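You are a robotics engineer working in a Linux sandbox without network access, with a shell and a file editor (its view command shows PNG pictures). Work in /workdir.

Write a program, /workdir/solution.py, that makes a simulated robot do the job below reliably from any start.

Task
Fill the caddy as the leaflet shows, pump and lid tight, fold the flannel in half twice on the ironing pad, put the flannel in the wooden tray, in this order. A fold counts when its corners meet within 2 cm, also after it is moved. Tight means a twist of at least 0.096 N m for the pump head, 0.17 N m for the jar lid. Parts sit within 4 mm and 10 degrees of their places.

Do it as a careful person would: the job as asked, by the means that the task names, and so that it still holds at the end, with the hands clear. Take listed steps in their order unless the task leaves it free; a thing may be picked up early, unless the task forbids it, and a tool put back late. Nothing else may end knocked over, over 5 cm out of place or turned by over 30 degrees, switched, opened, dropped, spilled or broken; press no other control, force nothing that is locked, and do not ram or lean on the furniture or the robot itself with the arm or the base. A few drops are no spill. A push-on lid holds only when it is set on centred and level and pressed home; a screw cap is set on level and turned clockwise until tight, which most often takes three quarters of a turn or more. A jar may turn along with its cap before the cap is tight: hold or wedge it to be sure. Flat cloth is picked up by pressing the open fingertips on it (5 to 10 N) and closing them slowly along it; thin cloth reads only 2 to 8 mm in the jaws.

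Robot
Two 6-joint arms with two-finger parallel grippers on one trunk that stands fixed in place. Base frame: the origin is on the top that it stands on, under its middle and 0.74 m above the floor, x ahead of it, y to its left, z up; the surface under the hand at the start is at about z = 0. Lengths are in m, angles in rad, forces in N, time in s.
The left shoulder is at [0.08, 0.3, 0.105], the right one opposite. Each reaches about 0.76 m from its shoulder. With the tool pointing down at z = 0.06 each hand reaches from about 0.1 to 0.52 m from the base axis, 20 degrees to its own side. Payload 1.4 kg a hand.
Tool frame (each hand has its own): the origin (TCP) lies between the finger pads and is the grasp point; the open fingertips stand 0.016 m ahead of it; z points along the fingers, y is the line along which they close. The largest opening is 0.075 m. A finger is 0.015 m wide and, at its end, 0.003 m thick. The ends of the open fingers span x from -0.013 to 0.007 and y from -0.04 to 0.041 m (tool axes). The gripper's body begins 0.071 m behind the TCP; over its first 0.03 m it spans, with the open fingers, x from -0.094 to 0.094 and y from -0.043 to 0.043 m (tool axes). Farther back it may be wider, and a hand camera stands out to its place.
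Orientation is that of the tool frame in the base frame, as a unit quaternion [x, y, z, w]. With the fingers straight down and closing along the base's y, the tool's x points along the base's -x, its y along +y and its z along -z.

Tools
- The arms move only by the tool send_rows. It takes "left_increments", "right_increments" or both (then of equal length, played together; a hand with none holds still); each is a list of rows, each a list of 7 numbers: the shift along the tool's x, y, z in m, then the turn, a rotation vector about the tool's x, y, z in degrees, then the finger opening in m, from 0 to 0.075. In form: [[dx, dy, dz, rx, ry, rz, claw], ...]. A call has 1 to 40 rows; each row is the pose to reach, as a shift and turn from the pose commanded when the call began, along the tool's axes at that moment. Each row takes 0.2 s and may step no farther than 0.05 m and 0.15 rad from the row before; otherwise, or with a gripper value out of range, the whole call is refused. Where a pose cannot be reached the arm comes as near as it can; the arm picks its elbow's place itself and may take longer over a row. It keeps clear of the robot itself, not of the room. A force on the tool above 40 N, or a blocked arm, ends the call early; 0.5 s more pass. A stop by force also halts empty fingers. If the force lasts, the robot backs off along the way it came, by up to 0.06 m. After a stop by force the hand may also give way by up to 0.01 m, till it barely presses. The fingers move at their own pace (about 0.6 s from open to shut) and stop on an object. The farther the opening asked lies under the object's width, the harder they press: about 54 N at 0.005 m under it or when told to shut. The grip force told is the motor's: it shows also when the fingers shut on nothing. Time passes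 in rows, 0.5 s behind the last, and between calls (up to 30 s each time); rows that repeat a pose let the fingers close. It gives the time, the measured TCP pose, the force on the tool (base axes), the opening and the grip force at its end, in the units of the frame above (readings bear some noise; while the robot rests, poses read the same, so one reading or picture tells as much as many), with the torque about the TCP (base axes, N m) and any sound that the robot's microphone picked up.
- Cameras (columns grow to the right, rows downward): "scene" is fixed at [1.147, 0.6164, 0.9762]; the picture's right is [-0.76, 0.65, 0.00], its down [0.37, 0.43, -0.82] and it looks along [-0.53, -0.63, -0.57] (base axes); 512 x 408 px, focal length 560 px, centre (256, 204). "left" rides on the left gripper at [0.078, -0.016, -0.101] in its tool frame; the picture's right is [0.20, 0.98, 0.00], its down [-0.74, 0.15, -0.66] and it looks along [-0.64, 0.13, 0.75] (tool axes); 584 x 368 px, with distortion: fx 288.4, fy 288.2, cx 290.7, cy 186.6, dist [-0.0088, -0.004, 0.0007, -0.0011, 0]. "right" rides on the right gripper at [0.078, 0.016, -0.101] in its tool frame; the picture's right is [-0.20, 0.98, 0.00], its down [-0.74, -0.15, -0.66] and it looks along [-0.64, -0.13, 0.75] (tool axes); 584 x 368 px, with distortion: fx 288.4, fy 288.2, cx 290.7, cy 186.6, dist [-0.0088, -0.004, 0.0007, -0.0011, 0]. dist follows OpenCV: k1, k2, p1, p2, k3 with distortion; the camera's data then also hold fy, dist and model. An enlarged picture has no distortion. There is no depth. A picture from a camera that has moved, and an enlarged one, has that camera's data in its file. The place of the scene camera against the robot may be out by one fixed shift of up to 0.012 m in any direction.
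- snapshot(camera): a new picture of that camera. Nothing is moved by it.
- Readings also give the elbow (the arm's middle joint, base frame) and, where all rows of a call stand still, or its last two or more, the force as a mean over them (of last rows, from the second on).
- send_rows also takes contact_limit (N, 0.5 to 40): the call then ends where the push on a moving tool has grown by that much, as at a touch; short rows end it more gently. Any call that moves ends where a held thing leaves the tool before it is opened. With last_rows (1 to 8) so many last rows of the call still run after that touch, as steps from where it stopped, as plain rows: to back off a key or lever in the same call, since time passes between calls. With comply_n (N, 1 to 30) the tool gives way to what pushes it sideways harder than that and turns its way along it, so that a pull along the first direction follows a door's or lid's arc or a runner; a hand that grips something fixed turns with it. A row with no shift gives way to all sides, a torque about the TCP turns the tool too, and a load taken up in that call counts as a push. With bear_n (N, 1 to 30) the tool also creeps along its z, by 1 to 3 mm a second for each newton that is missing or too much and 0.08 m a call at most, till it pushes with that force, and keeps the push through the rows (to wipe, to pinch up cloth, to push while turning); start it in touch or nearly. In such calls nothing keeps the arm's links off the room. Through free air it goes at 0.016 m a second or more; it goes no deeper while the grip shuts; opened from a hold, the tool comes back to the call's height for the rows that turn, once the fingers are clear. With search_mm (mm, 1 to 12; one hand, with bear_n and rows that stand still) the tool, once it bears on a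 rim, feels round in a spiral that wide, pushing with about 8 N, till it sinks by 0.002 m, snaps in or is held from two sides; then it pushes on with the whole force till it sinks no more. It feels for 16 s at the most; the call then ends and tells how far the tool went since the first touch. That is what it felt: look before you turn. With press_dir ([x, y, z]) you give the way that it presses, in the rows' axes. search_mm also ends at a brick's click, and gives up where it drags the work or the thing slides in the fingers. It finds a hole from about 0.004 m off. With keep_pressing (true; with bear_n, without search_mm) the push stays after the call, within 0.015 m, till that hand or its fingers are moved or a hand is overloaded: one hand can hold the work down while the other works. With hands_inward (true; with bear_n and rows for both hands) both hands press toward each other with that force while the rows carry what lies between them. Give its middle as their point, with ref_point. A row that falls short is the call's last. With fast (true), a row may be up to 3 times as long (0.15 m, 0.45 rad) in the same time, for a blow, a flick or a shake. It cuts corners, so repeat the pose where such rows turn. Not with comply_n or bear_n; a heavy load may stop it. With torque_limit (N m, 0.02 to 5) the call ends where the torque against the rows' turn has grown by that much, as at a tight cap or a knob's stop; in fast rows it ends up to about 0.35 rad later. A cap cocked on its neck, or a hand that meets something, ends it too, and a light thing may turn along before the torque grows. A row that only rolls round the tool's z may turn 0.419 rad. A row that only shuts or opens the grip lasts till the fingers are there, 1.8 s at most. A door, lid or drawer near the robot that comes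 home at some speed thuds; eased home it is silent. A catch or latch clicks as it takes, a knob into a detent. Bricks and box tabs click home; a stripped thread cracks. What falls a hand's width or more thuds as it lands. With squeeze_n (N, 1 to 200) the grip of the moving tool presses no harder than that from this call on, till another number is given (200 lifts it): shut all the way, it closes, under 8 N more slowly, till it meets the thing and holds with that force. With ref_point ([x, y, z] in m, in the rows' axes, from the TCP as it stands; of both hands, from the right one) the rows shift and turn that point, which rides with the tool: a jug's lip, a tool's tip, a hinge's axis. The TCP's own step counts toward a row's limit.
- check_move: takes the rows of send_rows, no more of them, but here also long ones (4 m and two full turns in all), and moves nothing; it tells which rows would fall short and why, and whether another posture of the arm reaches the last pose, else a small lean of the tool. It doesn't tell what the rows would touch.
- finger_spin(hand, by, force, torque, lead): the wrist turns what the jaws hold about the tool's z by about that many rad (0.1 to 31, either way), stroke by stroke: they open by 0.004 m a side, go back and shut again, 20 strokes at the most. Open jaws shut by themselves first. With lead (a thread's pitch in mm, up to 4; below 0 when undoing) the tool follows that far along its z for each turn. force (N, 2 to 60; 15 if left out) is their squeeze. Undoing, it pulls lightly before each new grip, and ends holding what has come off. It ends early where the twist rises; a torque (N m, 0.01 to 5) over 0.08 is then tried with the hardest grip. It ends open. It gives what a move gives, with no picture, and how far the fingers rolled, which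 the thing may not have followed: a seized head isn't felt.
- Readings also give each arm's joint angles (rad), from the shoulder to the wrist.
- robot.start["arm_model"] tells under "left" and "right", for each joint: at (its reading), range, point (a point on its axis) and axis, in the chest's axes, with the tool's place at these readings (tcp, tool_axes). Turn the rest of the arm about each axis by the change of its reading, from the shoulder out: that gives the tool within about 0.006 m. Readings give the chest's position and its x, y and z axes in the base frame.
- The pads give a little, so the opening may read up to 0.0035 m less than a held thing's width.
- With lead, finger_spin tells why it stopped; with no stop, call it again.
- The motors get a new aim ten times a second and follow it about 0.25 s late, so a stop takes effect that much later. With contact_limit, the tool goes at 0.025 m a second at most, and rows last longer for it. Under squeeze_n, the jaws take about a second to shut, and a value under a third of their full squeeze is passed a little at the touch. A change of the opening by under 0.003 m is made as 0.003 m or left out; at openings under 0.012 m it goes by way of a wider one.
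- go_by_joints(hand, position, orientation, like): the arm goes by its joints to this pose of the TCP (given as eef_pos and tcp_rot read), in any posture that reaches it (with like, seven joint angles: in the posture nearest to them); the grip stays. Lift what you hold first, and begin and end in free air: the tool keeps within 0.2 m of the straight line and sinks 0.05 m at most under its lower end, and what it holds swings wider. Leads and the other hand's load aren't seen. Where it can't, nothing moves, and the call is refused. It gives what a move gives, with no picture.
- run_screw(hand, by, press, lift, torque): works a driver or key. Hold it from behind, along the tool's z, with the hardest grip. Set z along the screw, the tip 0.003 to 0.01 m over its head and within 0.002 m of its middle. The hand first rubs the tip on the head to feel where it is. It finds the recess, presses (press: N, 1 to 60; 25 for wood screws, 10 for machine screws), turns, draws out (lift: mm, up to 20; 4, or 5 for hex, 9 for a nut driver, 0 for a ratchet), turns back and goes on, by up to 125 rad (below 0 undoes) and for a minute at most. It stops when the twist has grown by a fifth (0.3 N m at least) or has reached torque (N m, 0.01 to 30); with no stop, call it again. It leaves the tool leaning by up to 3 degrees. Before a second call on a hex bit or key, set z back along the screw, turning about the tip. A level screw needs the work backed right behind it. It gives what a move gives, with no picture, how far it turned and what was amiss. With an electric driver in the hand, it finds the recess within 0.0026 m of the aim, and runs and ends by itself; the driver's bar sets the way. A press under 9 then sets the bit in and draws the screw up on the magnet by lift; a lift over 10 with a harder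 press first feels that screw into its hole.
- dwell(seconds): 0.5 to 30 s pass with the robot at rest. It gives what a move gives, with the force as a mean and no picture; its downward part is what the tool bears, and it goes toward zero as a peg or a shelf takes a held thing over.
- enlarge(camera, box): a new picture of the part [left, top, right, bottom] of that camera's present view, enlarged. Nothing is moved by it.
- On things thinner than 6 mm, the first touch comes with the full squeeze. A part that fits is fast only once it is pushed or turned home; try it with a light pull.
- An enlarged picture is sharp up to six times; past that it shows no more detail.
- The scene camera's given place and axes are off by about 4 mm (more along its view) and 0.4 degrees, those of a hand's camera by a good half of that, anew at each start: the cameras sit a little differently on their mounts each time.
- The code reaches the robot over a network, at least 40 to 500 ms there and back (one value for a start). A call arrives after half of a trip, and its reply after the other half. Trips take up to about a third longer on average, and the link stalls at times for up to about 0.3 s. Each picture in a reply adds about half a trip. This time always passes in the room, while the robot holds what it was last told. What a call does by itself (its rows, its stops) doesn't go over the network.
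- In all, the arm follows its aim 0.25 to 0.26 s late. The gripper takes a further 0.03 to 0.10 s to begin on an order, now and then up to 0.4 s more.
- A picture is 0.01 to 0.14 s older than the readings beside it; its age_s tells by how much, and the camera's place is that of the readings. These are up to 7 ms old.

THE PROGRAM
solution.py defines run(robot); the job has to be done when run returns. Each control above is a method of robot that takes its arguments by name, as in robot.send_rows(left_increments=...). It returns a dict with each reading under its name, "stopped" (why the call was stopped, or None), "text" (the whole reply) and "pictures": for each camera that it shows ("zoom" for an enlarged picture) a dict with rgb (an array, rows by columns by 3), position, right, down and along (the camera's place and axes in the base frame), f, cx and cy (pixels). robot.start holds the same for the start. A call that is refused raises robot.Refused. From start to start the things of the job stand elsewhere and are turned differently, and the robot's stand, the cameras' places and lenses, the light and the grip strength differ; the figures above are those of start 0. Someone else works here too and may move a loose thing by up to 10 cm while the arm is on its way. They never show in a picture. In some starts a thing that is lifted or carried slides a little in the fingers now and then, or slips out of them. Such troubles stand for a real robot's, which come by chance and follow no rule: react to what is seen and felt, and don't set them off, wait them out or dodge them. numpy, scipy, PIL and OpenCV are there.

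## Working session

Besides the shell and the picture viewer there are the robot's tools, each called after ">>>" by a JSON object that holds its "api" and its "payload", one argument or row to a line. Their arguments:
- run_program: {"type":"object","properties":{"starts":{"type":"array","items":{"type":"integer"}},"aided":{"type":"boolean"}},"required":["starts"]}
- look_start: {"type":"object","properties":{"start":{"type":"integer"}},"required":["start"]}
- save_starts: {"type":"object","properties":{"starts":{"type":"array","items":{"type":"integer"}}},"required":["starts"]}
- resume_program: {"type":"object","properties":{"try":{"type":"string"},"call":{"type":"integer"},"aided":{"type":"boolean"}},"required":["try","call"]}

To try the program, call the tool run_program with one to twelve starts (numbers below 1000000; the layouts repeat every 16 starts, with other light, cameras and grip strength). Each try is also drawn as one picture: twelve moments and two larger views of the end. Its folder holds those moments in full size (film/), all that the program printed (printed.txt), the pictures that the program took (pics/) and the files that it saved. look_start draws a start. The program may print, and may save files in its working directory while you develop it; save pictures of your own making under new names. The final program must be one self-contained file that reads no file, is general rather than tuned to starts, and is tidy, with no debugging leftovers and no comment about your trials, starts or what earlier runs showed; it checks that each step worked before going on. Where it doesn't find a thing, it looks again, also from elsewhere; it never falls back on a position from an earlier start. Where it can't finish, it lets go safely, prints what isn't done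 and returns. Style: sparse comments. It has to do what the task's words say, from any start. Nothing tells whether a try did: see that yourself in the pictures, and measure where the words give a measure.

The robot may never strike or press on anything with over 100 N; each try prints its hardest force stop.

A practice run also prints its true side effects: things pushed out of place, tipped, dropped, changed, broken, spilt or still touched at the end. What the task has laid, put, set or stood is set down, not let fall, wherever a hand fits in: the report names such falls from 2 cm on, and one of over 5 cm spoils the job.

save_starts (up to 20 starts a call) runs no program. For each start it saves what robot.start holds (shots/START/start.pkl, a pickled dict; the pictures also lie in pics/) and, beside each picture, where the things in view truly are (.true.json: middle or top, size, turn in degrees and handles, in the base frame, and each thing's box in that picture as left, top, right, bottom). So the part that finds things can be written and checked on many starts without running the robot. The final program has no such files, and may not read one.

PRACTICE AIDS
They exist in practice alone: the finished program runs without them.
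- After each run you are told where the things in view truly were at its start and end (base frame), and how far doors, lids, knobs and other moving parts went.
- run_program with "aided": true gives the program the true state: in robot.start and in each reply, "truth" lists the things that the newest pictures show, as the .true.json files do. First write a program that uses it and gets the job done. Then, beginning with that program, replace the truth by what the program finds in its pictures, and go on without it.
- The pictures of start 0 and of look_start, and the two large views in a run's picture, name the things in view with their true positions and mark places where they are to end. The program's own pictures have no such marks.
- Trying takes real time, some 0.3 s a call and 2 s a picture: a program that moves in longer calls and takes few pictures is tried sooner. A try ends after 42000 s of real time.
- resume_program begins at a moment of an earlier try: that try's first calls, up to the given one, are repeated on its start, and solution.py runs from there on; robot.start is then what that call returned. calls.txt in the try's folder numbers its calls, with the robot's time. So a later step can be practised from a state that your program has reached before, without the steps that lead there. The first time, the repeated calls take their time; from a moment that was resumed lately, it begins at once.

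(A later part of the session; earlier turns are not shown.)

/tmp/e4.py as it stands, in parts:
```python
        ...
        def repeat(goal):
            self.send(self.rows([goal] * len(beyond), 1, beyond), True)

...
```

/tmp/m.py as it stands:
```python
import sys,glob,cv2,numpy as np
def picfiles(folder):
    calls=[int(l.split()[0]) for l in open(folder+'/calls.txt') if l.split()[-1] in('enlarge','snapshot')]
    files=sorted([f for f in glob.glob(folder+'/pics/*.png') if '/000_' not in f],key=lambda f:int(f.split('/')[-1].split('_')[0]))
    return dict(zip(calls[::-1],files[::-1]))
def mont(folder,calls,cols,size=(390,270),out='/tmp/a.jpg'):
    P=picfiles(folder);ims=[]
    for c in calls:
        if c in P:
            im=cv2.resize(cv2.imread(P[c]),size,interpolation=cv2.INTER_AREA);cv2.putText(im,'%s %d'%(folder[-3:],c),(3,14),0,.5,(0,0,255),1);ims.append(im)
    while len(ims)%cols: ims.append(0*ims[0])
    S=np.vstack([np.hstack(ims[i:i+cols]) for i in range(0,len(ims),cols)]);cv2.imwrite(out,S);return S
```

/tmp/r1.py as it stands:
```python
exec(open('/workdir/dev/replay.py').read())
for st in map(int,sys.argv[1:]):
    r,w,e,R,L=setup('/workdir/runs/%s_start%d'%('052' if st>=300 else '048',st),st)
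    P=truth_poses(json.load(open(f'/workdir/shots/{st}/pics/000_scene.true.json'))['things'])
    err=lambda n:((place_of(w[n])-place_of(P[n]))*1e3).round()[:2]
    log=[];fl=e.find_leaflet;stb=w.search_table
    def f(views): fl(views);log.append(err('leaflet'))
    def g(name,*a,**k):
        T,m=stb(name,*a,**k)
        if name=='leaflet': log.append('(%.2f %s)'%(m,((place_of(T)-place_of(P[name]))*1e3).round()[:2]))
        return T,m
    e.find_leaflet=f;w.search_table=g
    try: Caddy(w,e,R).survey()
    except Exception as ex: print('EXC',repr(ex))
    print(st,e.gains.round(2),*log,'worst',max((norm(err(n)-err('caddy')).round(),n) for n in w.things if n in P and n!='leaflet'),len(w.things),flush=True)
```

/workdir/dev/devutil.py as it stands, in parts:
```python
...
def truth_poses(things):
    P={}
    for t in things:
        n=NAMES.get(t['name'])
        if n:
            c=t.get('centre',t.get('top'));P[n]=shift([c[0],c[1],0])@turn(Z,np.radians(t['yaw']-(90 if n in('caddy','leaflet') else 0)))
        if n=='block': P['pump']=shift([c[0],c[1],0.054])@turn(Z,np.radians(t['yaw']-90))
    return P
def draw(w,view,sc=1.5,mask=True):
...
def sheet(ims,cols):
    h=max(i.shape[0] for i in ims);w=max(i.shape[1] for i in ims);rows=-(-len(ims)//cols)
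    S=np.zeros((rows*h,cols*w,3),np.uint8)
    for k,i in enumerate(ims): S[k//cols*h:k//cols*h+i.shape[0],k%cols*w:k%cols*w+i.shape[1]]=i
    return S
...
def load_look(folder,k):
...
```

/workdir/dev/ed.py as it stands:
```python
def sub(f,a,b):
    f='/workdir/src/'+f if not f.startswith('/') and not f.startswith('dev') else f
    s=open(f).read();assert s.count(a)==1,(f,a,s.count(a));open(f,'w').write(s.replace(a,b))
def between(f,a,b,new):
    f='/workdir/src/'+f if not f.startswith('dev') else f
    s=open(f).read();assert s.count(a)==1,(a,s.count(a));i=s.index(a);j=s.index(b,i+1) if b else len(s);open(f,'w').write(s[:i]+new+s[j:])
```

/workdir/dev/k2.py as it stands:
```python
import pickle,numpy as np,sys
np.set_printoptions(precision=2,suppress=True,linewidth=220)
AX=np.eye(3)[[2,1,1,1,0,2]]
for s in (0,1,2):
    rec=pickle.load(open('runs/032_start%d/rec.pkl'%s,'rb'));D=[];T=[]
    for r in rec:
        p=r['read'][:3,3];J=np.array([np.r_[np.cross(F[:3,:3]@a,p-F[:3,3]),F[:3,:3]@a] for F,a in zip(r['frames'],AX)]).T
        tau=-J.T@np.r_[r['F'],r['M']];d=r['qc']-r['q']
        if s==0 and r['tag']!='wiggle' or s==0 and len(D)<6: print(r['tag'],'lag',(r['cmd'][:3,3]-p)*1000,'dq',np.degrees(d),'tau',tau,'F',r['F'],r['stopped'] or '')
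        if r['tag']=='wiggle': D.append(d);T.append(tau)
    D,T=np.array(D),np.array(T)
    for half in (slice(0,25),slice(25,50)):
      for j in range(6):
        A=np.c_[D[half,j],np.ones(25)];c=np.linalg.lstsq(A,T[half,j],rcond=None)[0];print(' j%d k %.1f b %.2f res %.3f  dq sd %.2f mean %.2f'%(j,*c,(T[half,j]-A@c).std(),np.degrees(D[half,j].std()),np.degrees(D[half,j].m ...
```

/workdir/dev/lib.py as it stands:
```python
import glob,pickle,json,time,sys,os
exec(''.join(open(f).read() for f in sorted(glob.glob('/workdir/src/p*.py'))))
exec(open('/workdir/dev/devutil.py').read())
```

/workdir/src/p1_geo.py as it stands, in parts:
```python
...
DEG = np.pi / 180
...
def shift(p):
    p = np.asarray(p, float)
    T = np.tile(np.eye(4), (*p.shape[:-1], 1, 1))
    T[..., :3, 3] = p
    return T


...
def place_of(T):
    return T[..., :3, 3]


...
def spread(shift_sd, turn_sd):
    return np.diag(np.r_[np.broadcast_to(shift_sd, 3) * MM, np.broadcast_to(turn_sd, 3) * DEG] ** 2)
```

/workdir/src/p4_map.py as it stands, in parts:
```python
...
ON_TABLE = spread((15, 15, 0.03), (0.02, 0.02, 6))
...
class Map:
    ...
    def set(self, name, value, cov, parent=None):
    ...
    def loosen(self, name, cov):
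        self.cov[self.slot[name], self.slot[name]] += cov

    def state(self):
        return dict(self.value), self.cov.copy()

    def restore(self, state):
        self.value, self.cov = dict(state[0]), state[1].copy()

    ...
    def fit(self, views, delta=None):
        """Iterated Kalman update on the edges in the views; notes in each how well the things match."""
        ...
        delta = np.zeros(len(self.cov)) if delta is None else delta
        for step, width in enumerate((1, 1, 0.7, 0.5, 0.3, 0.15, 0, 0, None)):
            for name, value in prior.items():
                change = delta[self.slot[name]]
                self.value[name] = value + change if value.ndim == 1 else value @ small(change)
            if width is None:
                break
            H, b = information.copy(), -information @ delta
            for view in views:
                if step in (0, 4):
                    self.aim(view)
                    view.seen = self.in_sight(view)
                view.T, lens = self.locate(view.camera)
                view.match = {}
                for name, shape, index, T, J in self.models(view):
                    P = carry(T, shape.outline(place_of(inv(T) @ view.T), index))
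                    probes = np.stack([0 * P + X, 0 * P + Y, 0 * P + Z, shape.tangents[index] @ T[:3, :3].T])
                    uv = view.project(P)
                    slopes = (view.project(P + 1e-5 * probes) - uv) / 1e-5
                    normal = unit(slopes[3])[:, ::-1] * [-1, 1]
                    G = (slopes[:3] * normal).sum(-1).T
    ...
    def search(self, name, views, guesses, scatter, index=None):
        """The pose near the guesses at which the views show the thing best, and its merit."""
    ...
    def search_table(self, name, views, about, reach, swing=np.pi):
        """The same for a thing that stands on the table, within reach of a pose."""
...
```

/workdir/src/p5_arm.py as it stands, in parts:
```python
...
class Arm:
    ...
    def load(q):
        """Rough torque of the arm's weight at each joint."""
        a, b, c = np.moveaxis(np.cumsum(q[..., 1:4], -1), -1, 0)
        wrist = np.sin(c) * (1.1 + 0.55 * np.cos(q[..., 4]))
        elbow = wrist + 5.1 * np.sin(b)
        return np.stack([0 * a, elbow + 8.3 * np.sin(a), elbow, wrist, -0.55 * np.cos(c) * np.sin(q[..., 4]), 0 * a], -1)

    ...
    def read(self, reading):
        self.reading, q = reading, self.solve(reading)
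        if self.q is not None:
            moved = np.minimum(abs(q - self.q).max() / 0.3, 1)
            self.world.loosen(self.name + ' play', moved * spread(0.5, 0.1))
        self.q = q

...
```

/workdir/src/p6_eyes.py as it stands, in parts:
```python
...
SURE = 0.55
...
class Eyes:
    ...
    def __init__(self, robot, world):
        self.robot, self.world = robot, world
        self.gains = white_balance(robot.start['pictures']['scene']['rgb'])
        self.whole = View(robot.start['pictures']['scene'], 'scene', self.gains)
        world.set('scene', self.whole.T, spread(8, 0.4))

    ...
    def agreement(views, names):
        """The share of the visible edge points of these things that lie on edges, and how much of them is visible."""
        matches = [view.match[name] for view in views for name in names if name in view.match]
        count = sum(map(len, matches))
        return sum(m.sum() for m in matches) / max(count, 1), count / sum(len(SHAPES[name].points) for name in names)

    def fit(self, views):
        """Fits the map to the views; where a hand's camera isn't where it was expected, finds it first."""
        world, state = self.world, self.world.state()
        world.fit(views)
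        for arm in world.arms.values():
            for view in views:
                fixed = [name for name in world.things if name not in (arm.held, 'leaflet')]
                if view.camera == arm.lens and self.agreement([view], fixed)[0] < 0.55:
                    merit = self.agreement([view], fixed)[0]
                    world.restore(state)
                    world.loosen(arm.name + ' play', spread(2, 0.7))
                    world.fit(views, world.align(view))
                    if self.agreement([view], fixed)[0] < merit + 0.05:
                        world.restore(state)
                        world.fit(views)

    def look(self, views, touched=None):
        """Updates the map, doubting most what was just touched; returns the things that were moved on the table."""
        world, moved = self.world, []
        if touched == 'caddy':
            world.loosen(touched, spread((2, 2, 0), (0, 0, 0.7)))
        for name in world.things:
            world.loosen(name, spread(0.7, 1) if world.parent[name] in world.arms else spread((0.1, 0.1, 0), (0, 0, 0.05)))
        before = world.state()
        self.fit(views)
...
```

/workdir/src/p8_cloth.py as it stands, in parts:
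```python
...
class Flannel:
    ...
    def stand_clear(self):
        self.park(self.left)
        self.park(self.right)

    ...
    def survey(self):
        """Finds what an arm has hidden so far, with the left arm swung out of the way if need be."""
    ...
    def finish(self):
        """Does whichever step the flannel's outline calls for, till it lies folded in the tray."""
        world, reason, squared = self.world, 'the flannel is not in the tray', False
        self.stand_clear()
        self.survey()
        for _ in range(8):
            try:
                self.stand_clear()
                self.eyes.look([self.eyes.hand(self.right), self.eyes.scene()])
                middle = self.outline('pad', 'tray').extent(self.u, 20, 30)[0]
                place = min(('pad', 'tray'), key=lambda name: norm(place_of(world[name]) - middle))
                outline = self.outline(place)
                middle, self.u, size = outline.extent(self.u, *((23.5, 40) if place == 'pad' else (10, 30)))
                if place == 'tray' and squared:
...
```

```bash
cd /workdir; cat > /tmp/e1.py <<'E'
exec(open('/workdir/dev/ed.py').read())
between('p6_eyes.py',"        if not self.leaflet_seen:\n            behind","    def find_parts",'''        self.find_leaflet(views)

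    def find_leaflet(self, views):
        """It stands behind the caddy, where the arm may hide one of its ends, so that each new sight of it counts."""
        world = self.world
        behind = world['caddy'] @ shift(-0.21 * X)
        if 'leaflet' not in world.things:
            world.set('leaflet', behind, ON_TABLE)
        T, merit = world.search_table('leaflet', views, behind, 0.11, 0.3)
        known = world.search('leaflet', views, world['leaflet'][None], np.zeros(6))[1]
        if merit > max(known + 0.02, 0.7 * SURE * len(views) ** 0.5):
            world.set('leaflet', T, ON_TABLE)

''')
E
python /tmp/e1.py; (python /tmp/r1.py 300 301 302 303 304 305 306 307 308 309 310 311 > /tmp/o1 2>&1 &  python /tmp/r1.py 200 201 202 203 204 205 206 207 208 209 210 211 > /tmp/o2 2>&1; wait); cat /tmp/o1 /tmp/o2
```

```text
300 [1.03 1.   0.97] (0.95 [-2.  0.]) [-2.  0.] (1.72 [-4.  2.]) [-4.  2.] worst (np.float64(2.0), 'tray') 16
301 [1.06 1.   0.94] (0.88 [1. 2.]) [1. 2.] (1.57 [1. 1.]) [1. 1.] worst (np.float64(3.0), 'tray') 16
302 [0.96 0.99 1.04] (0.95 [3. 2.]) [3. 2.] (1.69 [3. 2.]) [3. 2.] worst (np.float64(2.0), 'shade') 16
EXC IndexError('list index out of range')
303 [1.27 0.97 0.81] (0.84 [-1. -6.]) [-1. -6.] worst (np.float64(3.0), 'tray') 11
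304 [1.06 0.99 0.95] (0.95 [4. 2.]) [4. 2.] (1.64 [-1. -0.]) [-1. -0.] worst (np.float64(3.0), 'tray') 16
305 [1.03 1.   0.97] (0.91 [-14.   4.]) [-14.   4.] (1.72 [-18.   5.]) [-18.   5.] worst (np.float64(2.0), 'dish') 16
306 [1.03 1.01 0.97] (0.93 [-1. -3.]) [-1. -3.] (1.59 [-1. -2.]) [-1. -2.] worst (np.float64(2.0), 'tray') 16
307 [1.08 0.99 0.93] (0.94 [3. 6.]) [3. 6.] (1.74 [-1.  6.]) [-1.  6.] worst (np.float64(3.0), 'soap') 16
308 [1.   1.   0.99] (0.99 [13.  6.]) [13.  6.] (1.69 [7. 3.]) [7. 3.] worst (np.float64(5.0), 'pad') 16
309 [1.05 1.   0.94] (0.84 [5. 4.]) [5. 4.] (1.55 [2. 4.]) [2. 4.] worst (np.float64(32.0), 'pad') 16
310 [1.05 1.03 0.92] (0.32 [-58. 125.]) [-56.  79.] (1.52 [-12.  -3.]) [-12.  -3.] worst (np.float64(5.0), 'tray') 16
311 [1.03 1.01 0.96] (0.47 [  3. 167.]) [  3. 167.] (1.32 [-1. -2.]) [-1. -2.] worst (np.float64(3.0), 'tray') 16
200 [0.97 1.01 1.02] (0.80 [6. 3.]) [6. 3.] (1.73 [2. 2.]) [2. 2.] worst (np.float64(4.0), 'pad') 16
201 [1.01 1.   0.99] (0.99 [-0.  4.]) [-0.  4.] (1.59 [-1.  3.]) [-1.  3.] worst (np.float64(2.0), 'tray') 16
202 [1.08 0.99 0.93] (0.81 [-1. -1.]) [-1. -1.] (1.64 [-4. -3.]) [-4. -3.] worst (np.float64(7.0), 'tray') 16
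203 [1.02 1.   0.98] (1.01 [-2.  1.]) [-2.  1.] (1.73 [-2.  1.]) [-2.  1.] worst (np.float64(2.0), 'bottle') 16
204 [1.02 1.01 0.96] (0.94 [3. 1.]) [3. 1.] (1.70 [1. 0.]) [1. 0.] worst (np.float64(4.0), 'tray') 16
205 [1.02 1.   0.98] (1.04 [12.  2.]) [12.  2.] (1.68 [10.  1.]) [10.  1.] worst (np.float64(4.0), 'tray') 16
206 [1.08 1.   0.92] (0.98 [12. -7.]) [12. -7.] (1.75 [ 6. -7.]) [ 6. -7.] worst (np.float64(1.0), 'tealight') 16
207 [1.06 1.   0.94] (0.84 [ 4. -3.]) [ 4. -3.] (1.60 [ 0. -3.]) [ 0. -3.] worst (np.float64(2.0), 'tray') 16
208 [1.07 1.01 0.93] (0.39 [-62.  89.]) [-62.  89.] (1.56 [-0.  1.]) [-0.  1.] worst (np.float64(6.0), 'tray') 16
209 [1.03 0.99 0.98] (0.92 [-4. -1.]) [-4. -1.] (1.65 [-9.  1.]) [-9.  1.] worst (np.float64(9.0), 'tray') 16
210 [1.03 1.01 0.96] (0.99 [ 6. -5.]) [ 6. -5.] (1.72 [ 1. -5.]) [ 1. -5.] worst (np.float64(6.0), 'pad') 16
211 [1.04 1.   0.96] (0.95 [16. -4.]) [16. -4.] (1.70 [ 9. -5.]) [ 9. -5.] worst (np.float64(4.0), 'tray') 16
```

```bash
cd /workdir; python - <<'E'
exec(open('/workdir/dev/ed.py').read())
sub('p6_eyes.py',"0.7 * SURE * len(views) ** 0.5):\n            world.set('leaflet'","SURE * len(views) ** 0.5):\n            world.set('leaflet'")
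E
cat > /tmp/c1.py <<'E'
exec(open('/workdir/dev/lib.py').read())
def seq(D):
    ks=sorted(int(f[-7:-4]) for f in glob.glob(D+'/look*.pkl'));out=[]
    for k in ks[-26:]:
        d=pickle.load(open('%s/look%03d.pkl'%(D,k),'rb'))
        out.append((k,[c for c,p in d['views']],'flannel' in d['state']['world']['things']))
    first=[i for i,o in enumerate(out) if 'left lens' in o[1]][0]
    return [o[0] for o in out[first-3:first+2]]
def chain(D,prep,verbose=False):
    w=None;o=[]
    for k in seq(D):
        w2,e2,R2,L2,vs,tr=load_look(D,k)
        if w is None: w,e,R,L=w2,e2,R2,L2;prep(w,e)
        else:
            for a,b in((R,R2),(L,L2)): a.read(b.reading);a.width,a.gripping=b.width,b.gripping
        e.look(vs)
        o.append('%s:'%vs[0].camera[0]+'/'.join(''.join('%d'%min(9,10*e.agreement([v],[n])[0]) if n in v.match else '-' for n in('flannel','pad')) for v in vs))
    P=truth_poses(tr)
    rel=place_of(inv(w['flannel'])@L.pose)*1e3
    return ' '.join(o),rel.round(1),((place_of(w['pad'])-place_of(P['pad']))*1e3).round()[:2],(w,e,R,L,vs)
def none(w,e): pass
def fresh(w,e):
    for n in('pad','tray','flannel'): w.set(n,w[n],ON_TABLE)
def fresh2(w,e):
    fresh(w,e);w.loosen('scene',spread(3,0.2));w.loosen('caddy',spread((3,3,0),(0,0,0.5)))
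    w.loosen('right base',spread(3,0.2));w.loosen('right offsets',np.eye(6)*(0.5*DEG)**2)
if __name__=='__main__':
  for D in sys.argv[1:]:
    for p in (none,fresh2):
        print(D[-3:],'%-6s'%p.__name__,*chain(D,p)[:3],flush=True)
E
(python /tmp/c1.py runs/045_start13[2-7] > /tmp/o1 2>&1 & python /tmp/c1.py runs/045_start13[89] runs/045_start14? > /tmp/o2 2>&1; wait); cat /tmp/o1 /tmp/o2
```

```text
Traceback (most recent call last):
  File "/tmp/c1.py", line 30, in <module>
    print(D[-3:],'%-6s'%p.__name__,*chain(D,p)[:3],flush=True)
                                    ~~~~~^^^^^
  File "/tmp/c1.py", line 18, in chain
    P=truth_poses(tr)
  File "<string>", line 7, in truth_poses
TypeError: string indices must be integers, not 'str'
Traceback (most recent call last):
  File "/tmp/c1.py", line 30, in <module>
    print(D[-3:],'%-6s'%p.__name__,*chain(D,p)[:3],flush=True)
                                    ~~~~~^^^^^
  File "/tmp/c1.py", line 18, in chain
    P=truth_poses(tr)
  File "<string>", line 7, in truth_poses
TypeError: string indices must be integers, not 'str'
```

```bash
cd /workdir; python - <<'E'
import pickle
d=pickle.load(open('runs/045_start139/look124.pkl','rb'));t=d['truth'];print(type(t),str(t)[:600])
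E
```

```text
<class 'dict'> {'dispenser bottle': {'name': 'dispenser bottle', 'centre': [0.224, -0.708, 0.055], 'size': [0.05, 0.05, 0.098], 'yaw': 101.0, 'tilt': 0, 'foot_top_z': [0.006, 0.104]}, 'hand cream jar': {'name': 'hand cream jar', 'centre': [0.224, -0.64, 0.027], 'size': [0.05, 0.05, 0.042], 'yaw': -33.0, 'tilt': 0, 'foot_top_z': [0.006, 0.048]}, 'tealight holder': {'name': 'tealight holder', 'centre': [0.224, -0.575, 0.023], 'size': [0.05, 0.05, 0.033], 'yaw': 74.0, 'tilt': 0, 'foot_top_z': [0.006, 0.039]}, 'red tealight': {'name': 'red tealight', 'centre': [0.224, -0.575, 0.04], 'size': [0.038, 0.038, 0.016]
```

```bash
cd /workdir; sed -i 's/truth_poses(tr)/truth_poses(tr.values())/' /tmp/c1.py; (python /tmp/c1.py runs/045_start13[2-7] > /tmp/o1 2>&1 & python /tmp/c1.py runs/045_start13[89] runs/045_start14? > /tmp/o2 2>&1; wait); cat /tmp/o1 /tmp/o2
```

```text
132 none   r:97/99 r:98/99 r:99/99 l:99/99 l:99/99 [121.4 125.6  80.8] [-1. -0.]
132 fresh2 r:96/98 r:97/98 r:96/98 l:97/98 l:95/98 [119.6 126.3  82.1] [-3. -0.]
133 none   r:99/99 r:98/99 r:99/99 l:99/99 l:99/99 [121.3 124.1  81.3] [-3. -1.]
133 fresh2 r:97/98 r:98/99 r:99/99 l:99/99 l:99/99 [121.3 124.5  80.9] [-2. -1.]
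134 none   r:98/99 r:99/99 r:99/99 l:99/99 l:99/99 [121.9 127.4  82. ] [-12.  -1.]
134 fresh2 r:98/99 r:99/99 r:99/99 l:99/99 l:99/99 [122.3 127.9  81.4] [-12.  -1.]
135 none   r:99/99 r:99/99 r:99/99 l:65/99 l:46/99 [123.  127.5  76.5] [ 4. -6.]
135 fresh2 r:98/97 r:99/99 r:99/99 l:65/99 l:67/99 [121.9 127.3  77.7] [ 4. -6.]
136 none   r:99/98 r:99/98 r:99/98 l:99/99 l:98/99 [120.9 125.9  84.8] [1. 2.]
136 fresh2 r:97/98 r:98/98 r:97/98 l:96/98 l:95/97 [120.5 125.7  84.6] [-3.  2.]
137 none   r:99/98 r:99/99 r:99/99 l:99/99 l:99/99 [121.5 128.7  81.1] [8. 3.]
137 fresh2 r:97/97 r:99/99 r:99/99 l:99/99 l:99/99 [121.5 128.8  81. ] [6. 3.]
138 none   r:98/88 r:98/97 r:99/98 l:99/98 l:89/98 [121.4 128.7  80.3] [-8. -4.]
138 fresh2 r:98/98 r:99/98 r:99/98 l:99/98 l:89/98 [121.  128.4  80.6] [-7. -5.]
139 none   r:99/98 r:98/99 r:99/99 l:99/99 l:89/99 [107.4 129.8  82.6] [-7.  5.]
139 fresh2 r:97/98 r:98/99 r:99/99 l:55/99 l:99/99 [114.8 131.8  78.7] [-9.  5.]
140 none   r:99/98 r:97/97 r:99/97 l:87/98 l:88/98 [117.6 127.3  76. ] [3. 1.]
140 fresh2 r:99/98 r:99/99 r:99/99 l:86/99 l:88/99 [117.6 128.2  77. ] [2. 1.]
141 none   r:99/99 r:97/98 r:99/98 l:89/99 l:76/99 [117.4 125.7  78.2] [-0. -2.]
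141 fresh2 r:97/99 r:99/99 r:99/99 l:99/99 l:77/99 [117.4 125.7  78.1] [-0. -2.]
142 none   r:99/88 r:87/97 r:89/97 l:99/98 l:88/97 [117.4 122.9  79.3] [-1. -4.]
142 fresh2 r:98/98 r:89/99 r:88/99 l:99/99 l:98/99 [116.5 124.1  79.6] [-2. -3.]
143 none   r:99/98 r:99/99 r:99/99 l:99/99 l:98/99 [119.5 126.   80.6] [ 0. -1.]
143 fresh2 r:97/98 r:99/99 r:99/99 l:99/99 l:98/99 [119.3 126.9  80.6] [ 1. -1.]
```

```bash
cd /workdir; cat > /tmp/c2.py <<'E'
exec(open('/tmp/c1.py').read().split("if __name__")[0])
ims=[]
for st in (135,140,141):
    D='runs/045_start%d'%st
    for k in seq(D)[-2:]:
        w,e,R,L,vs,tr=load_look(D,k);e.look(vs);ims.append(draw(w,vs[0],1.2))
        print(st,k,{n:round(m.mean(),2) for n,m in vs[0].match.items()},between(L.mount,w.value[L.lens])*np.repeat((1e3,1/DEG),3),w.value['left offsets']/DEG)
cv2.imwrite('/tmp/a.jpg',sheet(ims,2))
E
python /tmp/c2.py
```

```text
135 122 {'caddy': np.float32(0.17), 'flannel': np.float32(0.62), 'pad': np.float32(0.61), 'leaflet': np.float32(0.6), 'fingers': np.float32(1.0)} [ 0.9574 -0.9883  1.2632  0.1123 -0.0024 -0.041 ] [-0.017  -0.2287 -0.0103  0.0918 -0.0886  1.2809]
135 123 {'flannel': np.float32(0.51), 'pad': np.float32(0.63), 'fingers': np.float32(0.96)} [ 0.9294 -0.9376  0.9777  0.1356  0.0157 -0.0163] [-0.1978  0.046  -0.293  -0.068  -0.5766  1.2854]
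140 128 {'caddy': np.float32(0.47), 'flannel': np.float32(0.88), 'pad': np.float32(0.7), 'dish': np.float32(0.82), 'rest': np.float32(0.41), 'soap': np.float32(0.73), 'fingers': np.float32(1.0)} [-1.1343  0.9428 -4.1524  0.0248 -0.1455  0.1222] [ 0.3865 -0.0187  0.3449 -0.3687  1.4532 -1.9157]
140 129 {'flannel': np.float32(0.88), 'pad': np.float32(0.9), 'fingers': np.float32(0.96)} [-0.9562  1.0338 -4.4388  0.0556 -0.2192  0.1533] [ 0.2083  0.0567  0.3887 -0.3781  1.1034 -2.2481]
141 121 {'caddy': np.float32(0.65), 'flannel': np.float32(0.9), 'pad': np.float32(0.95), 'leaflet': np.float32(0.99), 'dish': np.float32(0.82), 'rest': np.float32(0.92), 'fingers': np.float32(1.0)} [ 0.5805  0.446  -2.2229 -0.0507  0.0493  0.075 ] [-0.2222 -0.1043 -0.3388 -2.2959 -1.3454 -2.417 ]
141 122 {'flannel': np.float32(0.79), 'pad': np.float32(0.69), 'fingers': np.float32(0.98)} [ 0.5543  0.4785 -2.0023 -0.0209  0.0634  0.0941] [-0.6061 -0.1523 -0.5516 -1.8665 -1.4528 -2.7697]
```

View /tmp/a.jpg

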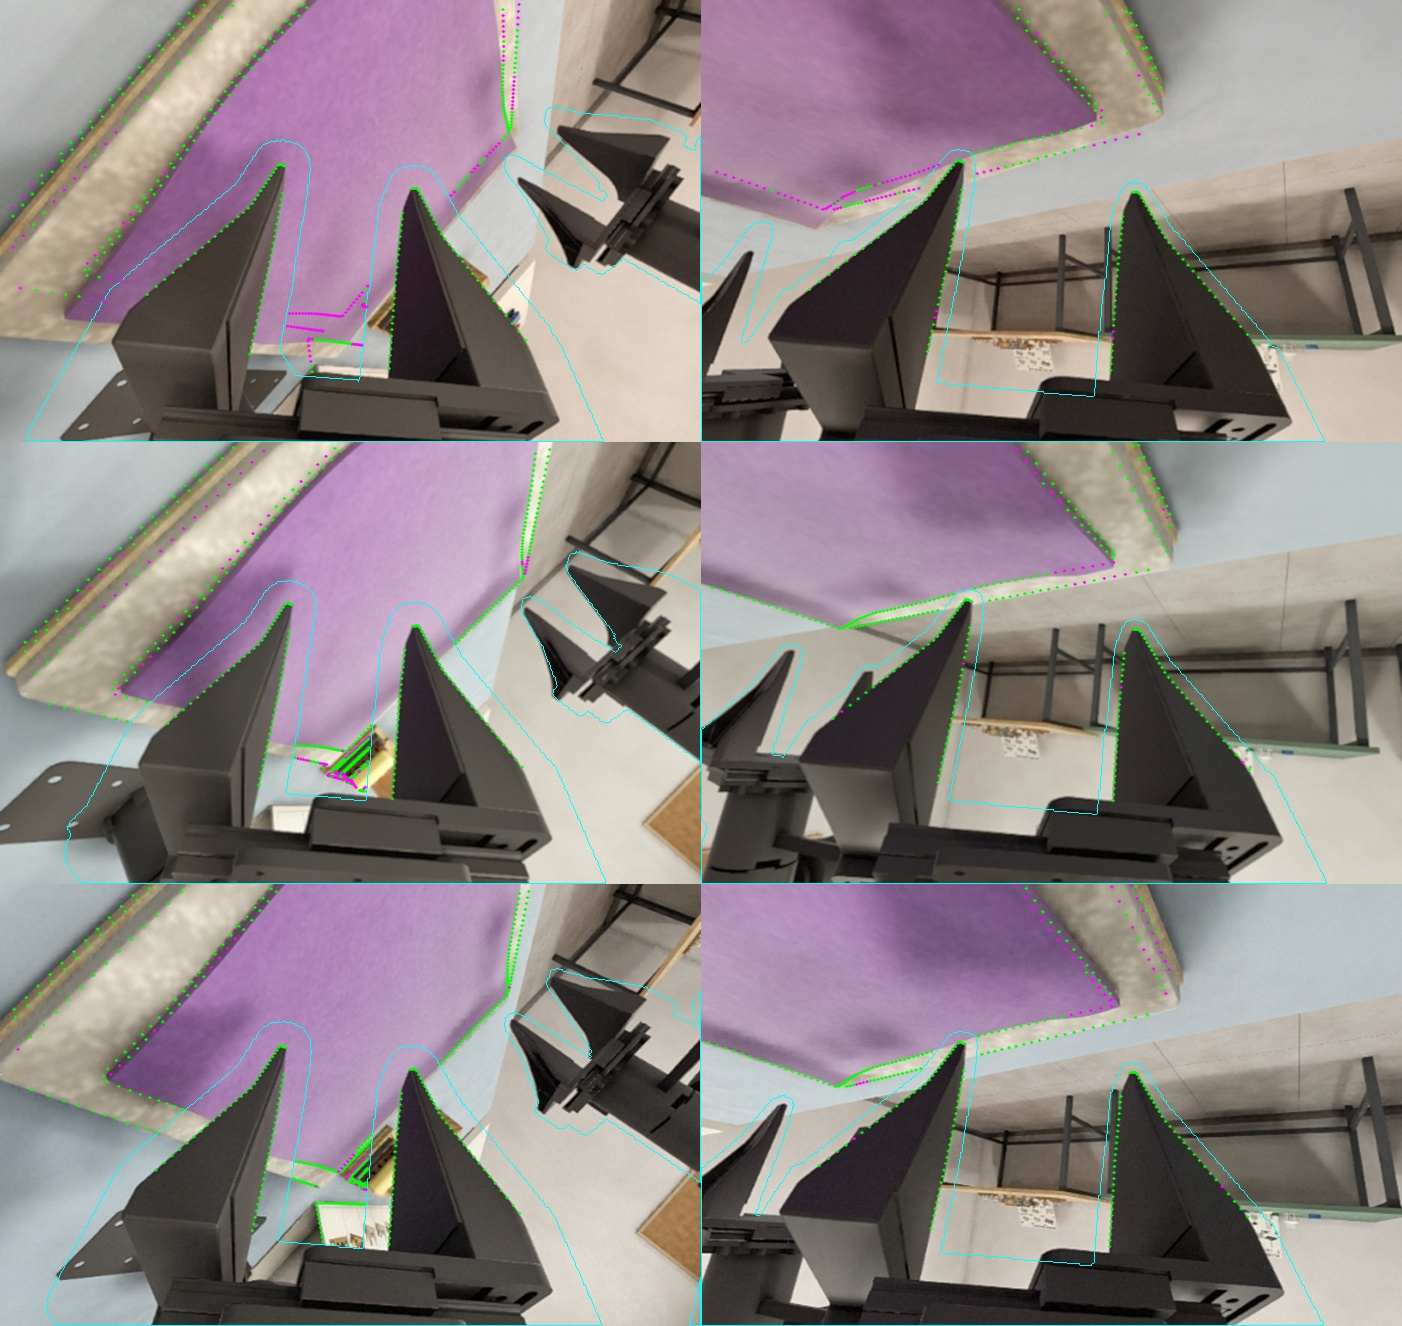

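```bash
cd /workdir; cat > /tmp/e2.py <<'E'
exec(open('/workdir/dev/ed.py').read())
sub('p4_map.py','''        for view in views:
            view.T = self[view.camera]

    def align''','''        for view in views:
            view.T = self[view.camera]
        return delta

    def align''')
E
python /tmp/e2.py; cat > /tmp/c3.py <<'E'
exec(open('/tmp/c1.py').read().split("if __name__")[0])
for D in sys.argv[1:]:
    k=seq(D)[-2]
    w,e,R,L,vs,tr=load_look(D,k);st=w.state();o=[]
    def ag(): return '%2.0f[%s]'%(100*e.agreement([vs[0]],['flannel','pad'])[0],' '.join('%.0f'%x for x in place_of(inv(w['flannel'])@L.pose)*1e3))
    t0=time.time();d=None
    for i in range(3):
        w.restore(st);d=w.fit(vs,d);o.append(ag())
    o.append('|')
    for j in range(3):
        w.restore(st);d=w.align(vs[0])
        for i in range(2):
            w.restore(st);d=w.fit(vs,d);o.append(ag())
        o.append('|')
    print(D[-3:],*o,'%.1fs'%(time.time()-t0),flush=True)
E
(python /tmp/c3.py runs/045_start13[2-7] > /tmp/o1 2>&1 & python /tmp/c3.py runs/045_start13[89] runs/045_start14? > /tmp/o2 2>&1; wait); cat /tmp/o1 /tmp/o2
```

```text
132 94[-51 122 91] 95[-51 122 91] 95[-51 122 91] | 95[-51 122 91] 95[-51 122 91] | 94[-51 122 91] 95[-51 122 91] | 94[-51 122 91] 95[-51 122 91] | 5.0s
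133 25[-47 124 94] 36[-47 123 97] 37[-46 123 96] | 96[-39 128 82] 96[-39 128 82] | 96[-39 128 82] 96[-39 128 82] | 96[-39 128 82] 96[-39 128 82] | 4.7s
134 14[-41 122 96] 15[-40 121 95] 16[-37 118 91] | 98[-39 133 80] 98[-39 133 80] | 98[-39 133 80] 98[-39 133 80] | 98[-39 133 80] 98[-39 133 80] | 4.1s
135 60[-40 126 101] 66[-40 127 102] 68[-38 127 103] | 98[-23 119 94] 98[-23 119 94] | 98[-23 119 94] 98[-23 119 94] | 97[-23 119 94] 96[-23 119 93] | 4.7s
136 28[-77 119 90] 28[-83 118 91] 24[-80 119 93] | 97[-67 136 78] 97[-67 136 78] | 97[-67 136 78] 97[-67 136 78] | 97[-67 136 78] 97[-67 136 78] | 4.8s
137 49[-61 123 98] 67[-59 123 95] 68[-56 123 93] | 96[-55 120 87] 95[-55 120 87] | 95[-55 120 87] 96[-55 120 87] | 96[-55 120 87] 96[-55 120 87] | 7.3s
138 32[-52 120 92] 34[-53 117 87] 40[-52 115 83] | 97[-58 126 83] 97[-58 126 83] | 97[-58 126 83] 97[-57 126 83] | 97[-58 126 83] 97[-57 126 83] | 6.5s
139 58[-62 122 89] 77[-66 120 82] 77[-66 122 84] | 97[-77 125 89] 97[-77 125 89] | 97[-77 125 89] 97[-77 125 89] | 97[-77 125 89] 98[-77 125 89] | 4.6s
140 80[-51 125 89] 89[-53 127 88] 97[-54 127 87] | 98[-54 127 87] 98[-54 127 87] | 98[-54 127 87] 98[-54 127 87] | 98[-54 127 87] 98[-54 127 87] | 7.7s
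141 28[-70 126 98] 30[-71 126 98] 29[-71 126 98] | 92[-75 116 100] 93[-75 116 100] | 93[-75 116 100] 95[-75 116 100] | 91[-75 116 100] 94[-75 116 100] | 6.4s
142 17[-72 114 86] 21[-65 113 88] 25[-66 107 83] | 93[-54 130 82] 94[-54 130 82] | 93[-54 130 82] 93[-54 130 82] | 93[-54 130 82] 94[-54 130 82] | 6.3s
143 45[-48 123 90] 53[-51 127 91] 57[-53 128 88] | 95[-36 129 87] 94[-36 129 87] | 95[-35 129 87] 95[-36 129 87] | 95[-36 129 87] 94[-36 129 87] | 5.9s
```

```bash
cd /workdir; cat > /tmp/c4.py <<'E'
exec(open('/tmp/c1.py').read().split("if __name__")[0])
for D in sys.argv[1:]:
    ks=sorted(int(f[-7:-4]) for f in glob.glob(D+'/look*.pkl'));o=[];t0=time.time();ta=0
    for k in ks[2:-24:7]+ks[-20:]:
        w,e,R,L,vs,tr=load_look(D,k)
        hv=[v for v in vs if v.camera!='scene']
        if not hv: continue
        arm=R if hv[0].camera[0]=='r' else L
        fixed=[n for n in w.things if n not in (arm.held,'leaflet')]
        st=w.state();w.fit(vs);a=e.agreement(hv,fixed)[0];p=arm.tip-place_of(w['pad' if k in ks[-20:] else 'caddy']);s='%s%.0f'%(arm.name[0],a*100)
        if a<0.9:
            t1=time.time();w.restore(st);w.fit(vs,w.align(hv[0]));b=e.agreement(hv,fixed)[0];ta+=time.time()-t1
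            if abs(b-a)>0.03: s+='>%.0f(%.0fmm)'%(b*100,norm(arm.tip-place_of(w['pad' if k in ks[-20:] else 'caddy'])-p)*1e3)
        o.append(s+('|' if k==ks[2:-24:7][-1] else ''))
    print(D[-3:],*o,'%.0fs %.0fs'%(time.time()-t0,ta),flush=True)
E
(python /tmp/c4.py runs/045_start13[2-7] > /tmp/o1 2>&1 & python /tmp/c4.py runs/045_start13[89] runs/045_start14? > /tmp/o2 2>&1; wait); cat /tmp/o1 /tmp/o2
```

```text
132 r58 r58 r51 r59 r63 r62 r52 r75 r63 r76 r75 r77 r75 r76 r78 r78| r78 r79 r85 r82 l94 l95 r73 r68 r58>93(2mm) r74 r98 l82 r87 l90 r85 76s 55s
133 r63 r66 r49 r63 r65 r70 r57 r70 r67 r76 r76 r77 r79 r84 r89| r85 r83 r85 r85 l25>96(15mm) l94 r77 r77 r96 r80 r75 l83 r90 l72 r90 75s 53s
134 r69 r60 r75 r74 r80 r67>64(0mm) r74 r67 r45>39(1mm) r69 r73 r73 r83 r43 r67 r68 r89 r64>74(0mm) r76| r77 r89 r87 r94 l14>98(20mm) l93 r89 r64>85(1mm) r98 r87 r100 l92 r93 l91 r94 66s 44s
135 r80 r75 r61 r73 r77 r79 r75 r77 r81 r80 r85 r78 r83 r91 r89 r85| r89 r93 r85 r90 l58>97(19mm) l56 r91 r84 r97 r91 r86 l66>79(2mm) r95 l71 r94 62s 41s
136 r75 r65 r65 r73 r73 r72 r74 r85 r77 r80 r85 r76 r83 r75 r82 r91| r85 r90 r87 r91 l29>97(22mm) l90 r84 r52>74(1mm) r86 r90 r79 l77>89(1mm) r92 l85>89(2mm) r92 75s 53s
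137 r70 r59 r64>70(0mm) r68 r74 r71 r62 r72 r77 r51 r77 r81 r81 r75 r72 r83 r82| r83 r92 r91 r84 l51>80(13mm) l91 r86 r50>92(1mm) r96 r86 r86 l84 r92 l76>82(3mm) r90 71s 49s
138 r80 r62 r60 r64 r73>69(0mm) r68 r62 r73 r59 r75 r78 r81 r71 r86 r82 r86| r87 r83 r76 r87 l39>92(13mm) l94 r82 r65>77(0mm) r81 r84 r93 l80>87(3mm) r86 l80>86(4mm) r87 76s 55s
139 r62>66(0mm) r73 r56 r76 r73 r71 r75 r78 r55 r79 r85 r81 r22>12(0mm) r83 r83 r79 r40| r88 r86 r88 r93 l55>96(15mm) l53>85(10mm) r84 r79 r97 r86 r95 l49>81(4mm) r86 l93 r88 75s 52s
140 r76 r81 r64 r82 r73 r72 r71 r65 r77 r81 r80 r80 r85 r60>74(1mm) r90 r87 r83| r89 r89 r81 r94 l71>80(3mm) l90 r86 r86 r97 r84 r81>84(0mm) l83>87(1mm) r88 l77>83(2mm) r87 85s 61s
141 r75 r56 r59 r73 r70 r60>63(0mm) r73 r80 r86 r70 r79 r83 r81 r85 r90 r84| r87 r89 r86 r91 l28>84(11mm) l75>92(5mm) r83 r84>80(0mm) r93 r83 r81 l87 r91 l89>93(2mm) r91 70s 47s
142 r74 r51 r67 r69 r14>10(0mm) r4 r1 r36 r8 r8 r8 r35 r5 r7 r8 r36 r8 r73 r72 r66 r75 r84 r67 r46 r80 r38 r78 r85 r78 r82 r50 r79 r84 r77 r84 r82 r50>54(0mm)| r77 r86 r88 r85 l17>87(24mm) l78>83(1mm) r82 r76 r79 r83 r71 l60>89(6mm) r90 l67>77(2mm) r89 131s 94s
143 r81 r74 r79 r69 r69 r85 r71 r78 r77 r55>58(0mm) r81 r71 r79 r72 r83 r84 r81 r83 r80| r83 r86 r88 r88 l47>77(14mm) l87>92(0mm) r84 r87 r89 r85 r83 l87 r88 l83>88(2mm) r89 61s 45s
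```

```bash
cd /workdir; cat > /tmp/e3.py <<'E'
exec(open('/workdir/dev/ed.py').read())
between('p6_eyes.py',"    def fit(self, views):","    def look(",'''    def fit(self, views):
        """Fits the map to the views; where a hand's view agrees too little, searches for its camera first."""
        world, state = self.world, self.world.state()
        best = state, None
        world.fit(views)
        for arm, view in ((arm, view) for arm in world.arms.values() for view in views if view.camera == arm.lens):
            fixed = [name for name in world.things if name not in (arm.held, 'leaflet')]
            for bar, play, gain in ((self.strictness, 0, 0), (0.55, 1, 0.05)):
                merit = self.agreement([view], fixed)[0]
                if merit < bar:
                    world.restore(state)
                    world.loosen(arm.name + ' play', play * spread(2, 0.7))
                    trial = world.state(), world.align(view)
                    world.fit(views, trial[1])
                    if self.agreement([view], fixed)[0] > merit + gain:
                        best = trial
                    else:
                        world.restore(best[0])
                        world.fit(views, best[1])

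''')
sub('p6_eyes.py',"self.robot, self.world = robot, world\n        self.gains","self.robot, self.world, self.strictness = robot, world, 0\n        self.gains")
sub('p4_map.py',"        return delta\n\n    def align","\n    def align")
sub('p8_cloth.py',"        self.stand_clear()\n        self.survey()\n","        self.eyes.strictness = 0.93\n        self.stand_clear()\n        self.survey()\n")
E
python /tmp/e3.py; cat /tmp/k2.py; python - <<'E'
exec(open('/tmp/m.py').read())
for st in (300,307,308):
    P=picfiles('runs/052_start%d'%st);print(st,[(c,P[c].split('_')[-1][:-4]) for c in sorted(P)[-44:]])
E
```

```text
import numpy as np
def tab(D):
    A=[]
    for k,(c,m,y) in D.items():
        y=np.radians(y);B=np.array([[np.sin(y),-np.cos(y)],[np.cos(y),np.sin(y)]]);P=(np.array(c)-m)@B.T;P=P[[2,1,0,3]]
        A.append((P[1:]-P[0]).ravel());print(k,P[0].round(),A[-1].round(),round(np.linalg.norm(P[:,None]-P,axis=-1).max()))
    A=np.array(A);print('mean',A.mean(0).round(1),'sd',A.std(0).round(1))
D52={300:([[127,88],[130,105],[124,94],[135,79]],(226,45),119),301:([[332,221],[337,218],[330,212],[331,209]],(335,104),59),302:([[258,213],[266,211],[262,212],[255,207]],(281,101),71),
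304:([[191,168],[190,168],[180,135],[192,161]],(232,62),82),305:([[187,137],[189,137],[199,136],[191,124]],(229,37),89),306:([[192,162],[195,162],[195,155],[200,160]],(230,54),79),307:([[195,149],[202,162],[213,166],[197,152]],(255,64),81),
308:([[339,178],[337,175],[336,179],[326,161]],(363,72),78),309:([[266,191],[269,193],[265,194],[261,181]],(295,86),77),310:([[210,151],[215,156],[215,153],[219,141]],(303,91),118)}
D51={176:([[208,174],[207,165],[206,164],[203,165]],(231,61),82),184:([[342,166],[346,153],[343,152],[337,158]],(367,56),73),185:([[117,124],[122,130],[115,126],[115,114]],(189,45),94),202:([[274,124],[285,132],[275,122],[287,122]],(339,37),94),
205:([[335,201],[338,199],[330,198],[333,189]],(328,91),60),209:([[176,128],[182,128],[176,125],[183,118]],(230,28),89),211:([[217,171],[215,172],[210,166],[219,163]],(255,65),81),178:([[207,158],[204,160],[200,155],[212,156]],(230,53),79),
180:([[342,177],[330,180],[325,175],[339,171]],(363,72),78),181:([[272,191],[265,192],[261,189],[269,183]],(295,84),77),182:([[222,158],[222,162],[218,161],[229,152]],(302,93),118),183:([[251,129],[252,130],[250,126],[251,125]],(347,73),123)}
if __name__=='__main__': tab(D52);tab(D51)
300 [(524, 'scene'), (525, 'zoom'), (526, 'zoom'), (528, 'right'), (529, 'zoom'), (531, 'right'), (532, 'zoom'), (534, 'left'), (535, 'zoom'), (537, 'left'), (538, 'zoom'), (548, 'zoom'), (552, 'zoom'), (557, 'zoom'), (563, 'right'), (564, 'scene'), (565, 'zoom'), (566, 'zoom'), (568, 'right'), (569, 'zoom'), (571, 'right'), (572, 'zoom'), (578, 'zoom'), (582, 'left'), (583, 'zoom'), (589, 'zoom'), (593, 'right'), (594, 'scene'), (595, 'zoom'), (596, 'zoom'), (598, 'left'), (599, 'zoom'), (603, 'left'), (608, 'zoom'), (613, 'right'), (614, 'scene'), (615, 'zoom'), (616, 'zoom'), (618, 'left'), (619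, 'zoom'), (625, 'right'), (626, 'scene'), (627, 'zoom'), (628, 'zoom')]
307 [(504, 'right'), (505, 'zoom'), (507, 'left'), (508, 'zoom'), (510, 'left'), (511, 'zoom'), (522, 'zoom'), (526, 'zoom'), (531, 'zoom'), (537, 'right'), (538, 'scene'), (539, 'zoom'), (540, 'zoom'), (542, 'right'), (543, 'zoom'), (545, 'right'), (546, 'zoom'), (552, 'zoom'), (556, 'left'), (557, 'zoom'), (563, 'zoom'), (567, 'right'), (568, 'scene'), (569, 'zoom'), (570, 'zoom'), (572, 'left'), (573, 'zoom'), (578, 'left'), (580, 'right'), (581, 'zoom'), (586, 'left'), (588, 'left'), (590, 'left'), (597, 'zoom'), (602, 'right'), (603, 'scene'), (604, 'zoom'), (605, 'zoom'), (607, 'left'), (608, 'zoom'), (614, 'right'), (615, 'scene'), (616, 'zoom'), (617, 'zoom')]
308 [(507, 'scene'), (508, 'zoom'), (509, 'zoom'), (511, 'right'), (512, 'zoom'), (514, 'right'), (515, 'zoom'), (517, 'left'), (518, 'zoom'), (520, 'left'), (521, 'zoom'), (532, 'zoom'), (536, 'zoom'), (541, 'zoom'), (547, 'right'), (548, 'scene'), (549, 'zoom'), (550, 'zoom'), (552, 'right'), (553, 'zoom'), (555, 'right'), (556, 'zoom'), (561, 'zoom'), (565, 'left'), (566, 'zoom'), (571, 'zoom'), (575, 'right'), (576, 'scene'), (577, 'zoom'), (578, 'zoom'), (580, 'left'), (581, 'zoom'), (585, 'left'), (590, 'zoom'), (595, 'right'), (596, 'scene'), (597, 'zoom'), (598, 'zoom'), (600, 'left'), (601, 'zoom'), (607, 'right'), (608, 'scene'), (609, 'zoom'), (610, 'zoom')]
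```

```bash
cd /workdir; python /tmp/k2.py; python - <<'E'
exec(open('/tmp/m.py').read())
S=[mont('runs/052_start%d'%st,c,5,(384,260)) for st,c in ((300,[566,582,596,598,618]),(307,[540,556,570,572,607]),(308,[550,565,578,580,600]))]
cv2.imwrite('/tmp/a.jpg',np.vstack(S))
E
```

```text
300 [-65.  92.] [ 11.   7.  -0.  -7.   2. -18.] 26
301 [-60.  90.] [ 3.  9. -3.  9.  2. -2.] 12
302 [-54.  99.] [ 4.  0. -4. -0. -5. -7.] 12
304 [-62.  65.] [ 5. 34.  6. 34.  8. 27.] 35
305 [-32.  98.] [-10.   1. -12.   1.  -8. -12.] 14
306 [-54.  92.] [-1.  7. -4.  6.  4.  6.] 8
307 [-57.  94.] [-10.  -6. -15. -20. -14. -16.] 25
308 [-49.  99.] [  2.  -4.   3.  -0.  -6. -20.] 21
309 [-54.  98.] [  4.  -0.   2.  -3.  -1. -14.] 14
310 [-49.  96.] [  1.   3.  -5.   1.  -2. -12.] 16
mean [ 0.9  5.1 -3.3  2.1 -1.9 -6.8] sd [ 6.2 10.6  6.2 13.   6.1 13.6]
176 [-39.  99.] [ 1.  1.  1. 10. -3.  1.] 10
184 [-51.  85.] [ 3.  2. -5. 13. -7.  4.] 14
185 [-68.  86.] [  7.   4.   2.  -2.  -1. -12.] 17
202 [-58.  89.] [11.  9. -1.  2. 12. -1.] 14
205 [-52.  94.] [ 6.  5.  3.  5.  7. -6.] 12
209 [-56.  96.] [ 6.  3. -0.  3.  7. -7.] 12
211 [-60.  93.] [ 4.  7.  6.  6.  9. -2.] 10
178 [-49.  94.] [ 3.  6.  6.  4. 12.  3.] 12
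180 [-59.  93.] [ 4.  6. 16.  5. 15. -1.] 17
181 [-57.  95.] [ 3.  4. 10.  4.  9. -4.] 11
182 [-42.  99.] [  4.  -1.   2.  -5.   5. -13.] 14
183 [-52.  97.] [ 4.  2.  2.  2.  0. -1.] 5
mean [ 4.6  3.9  3.6  4.1  5.4 -3.3] sd [2.5 2.7 5.3 4.5 6.5 5.2]
```

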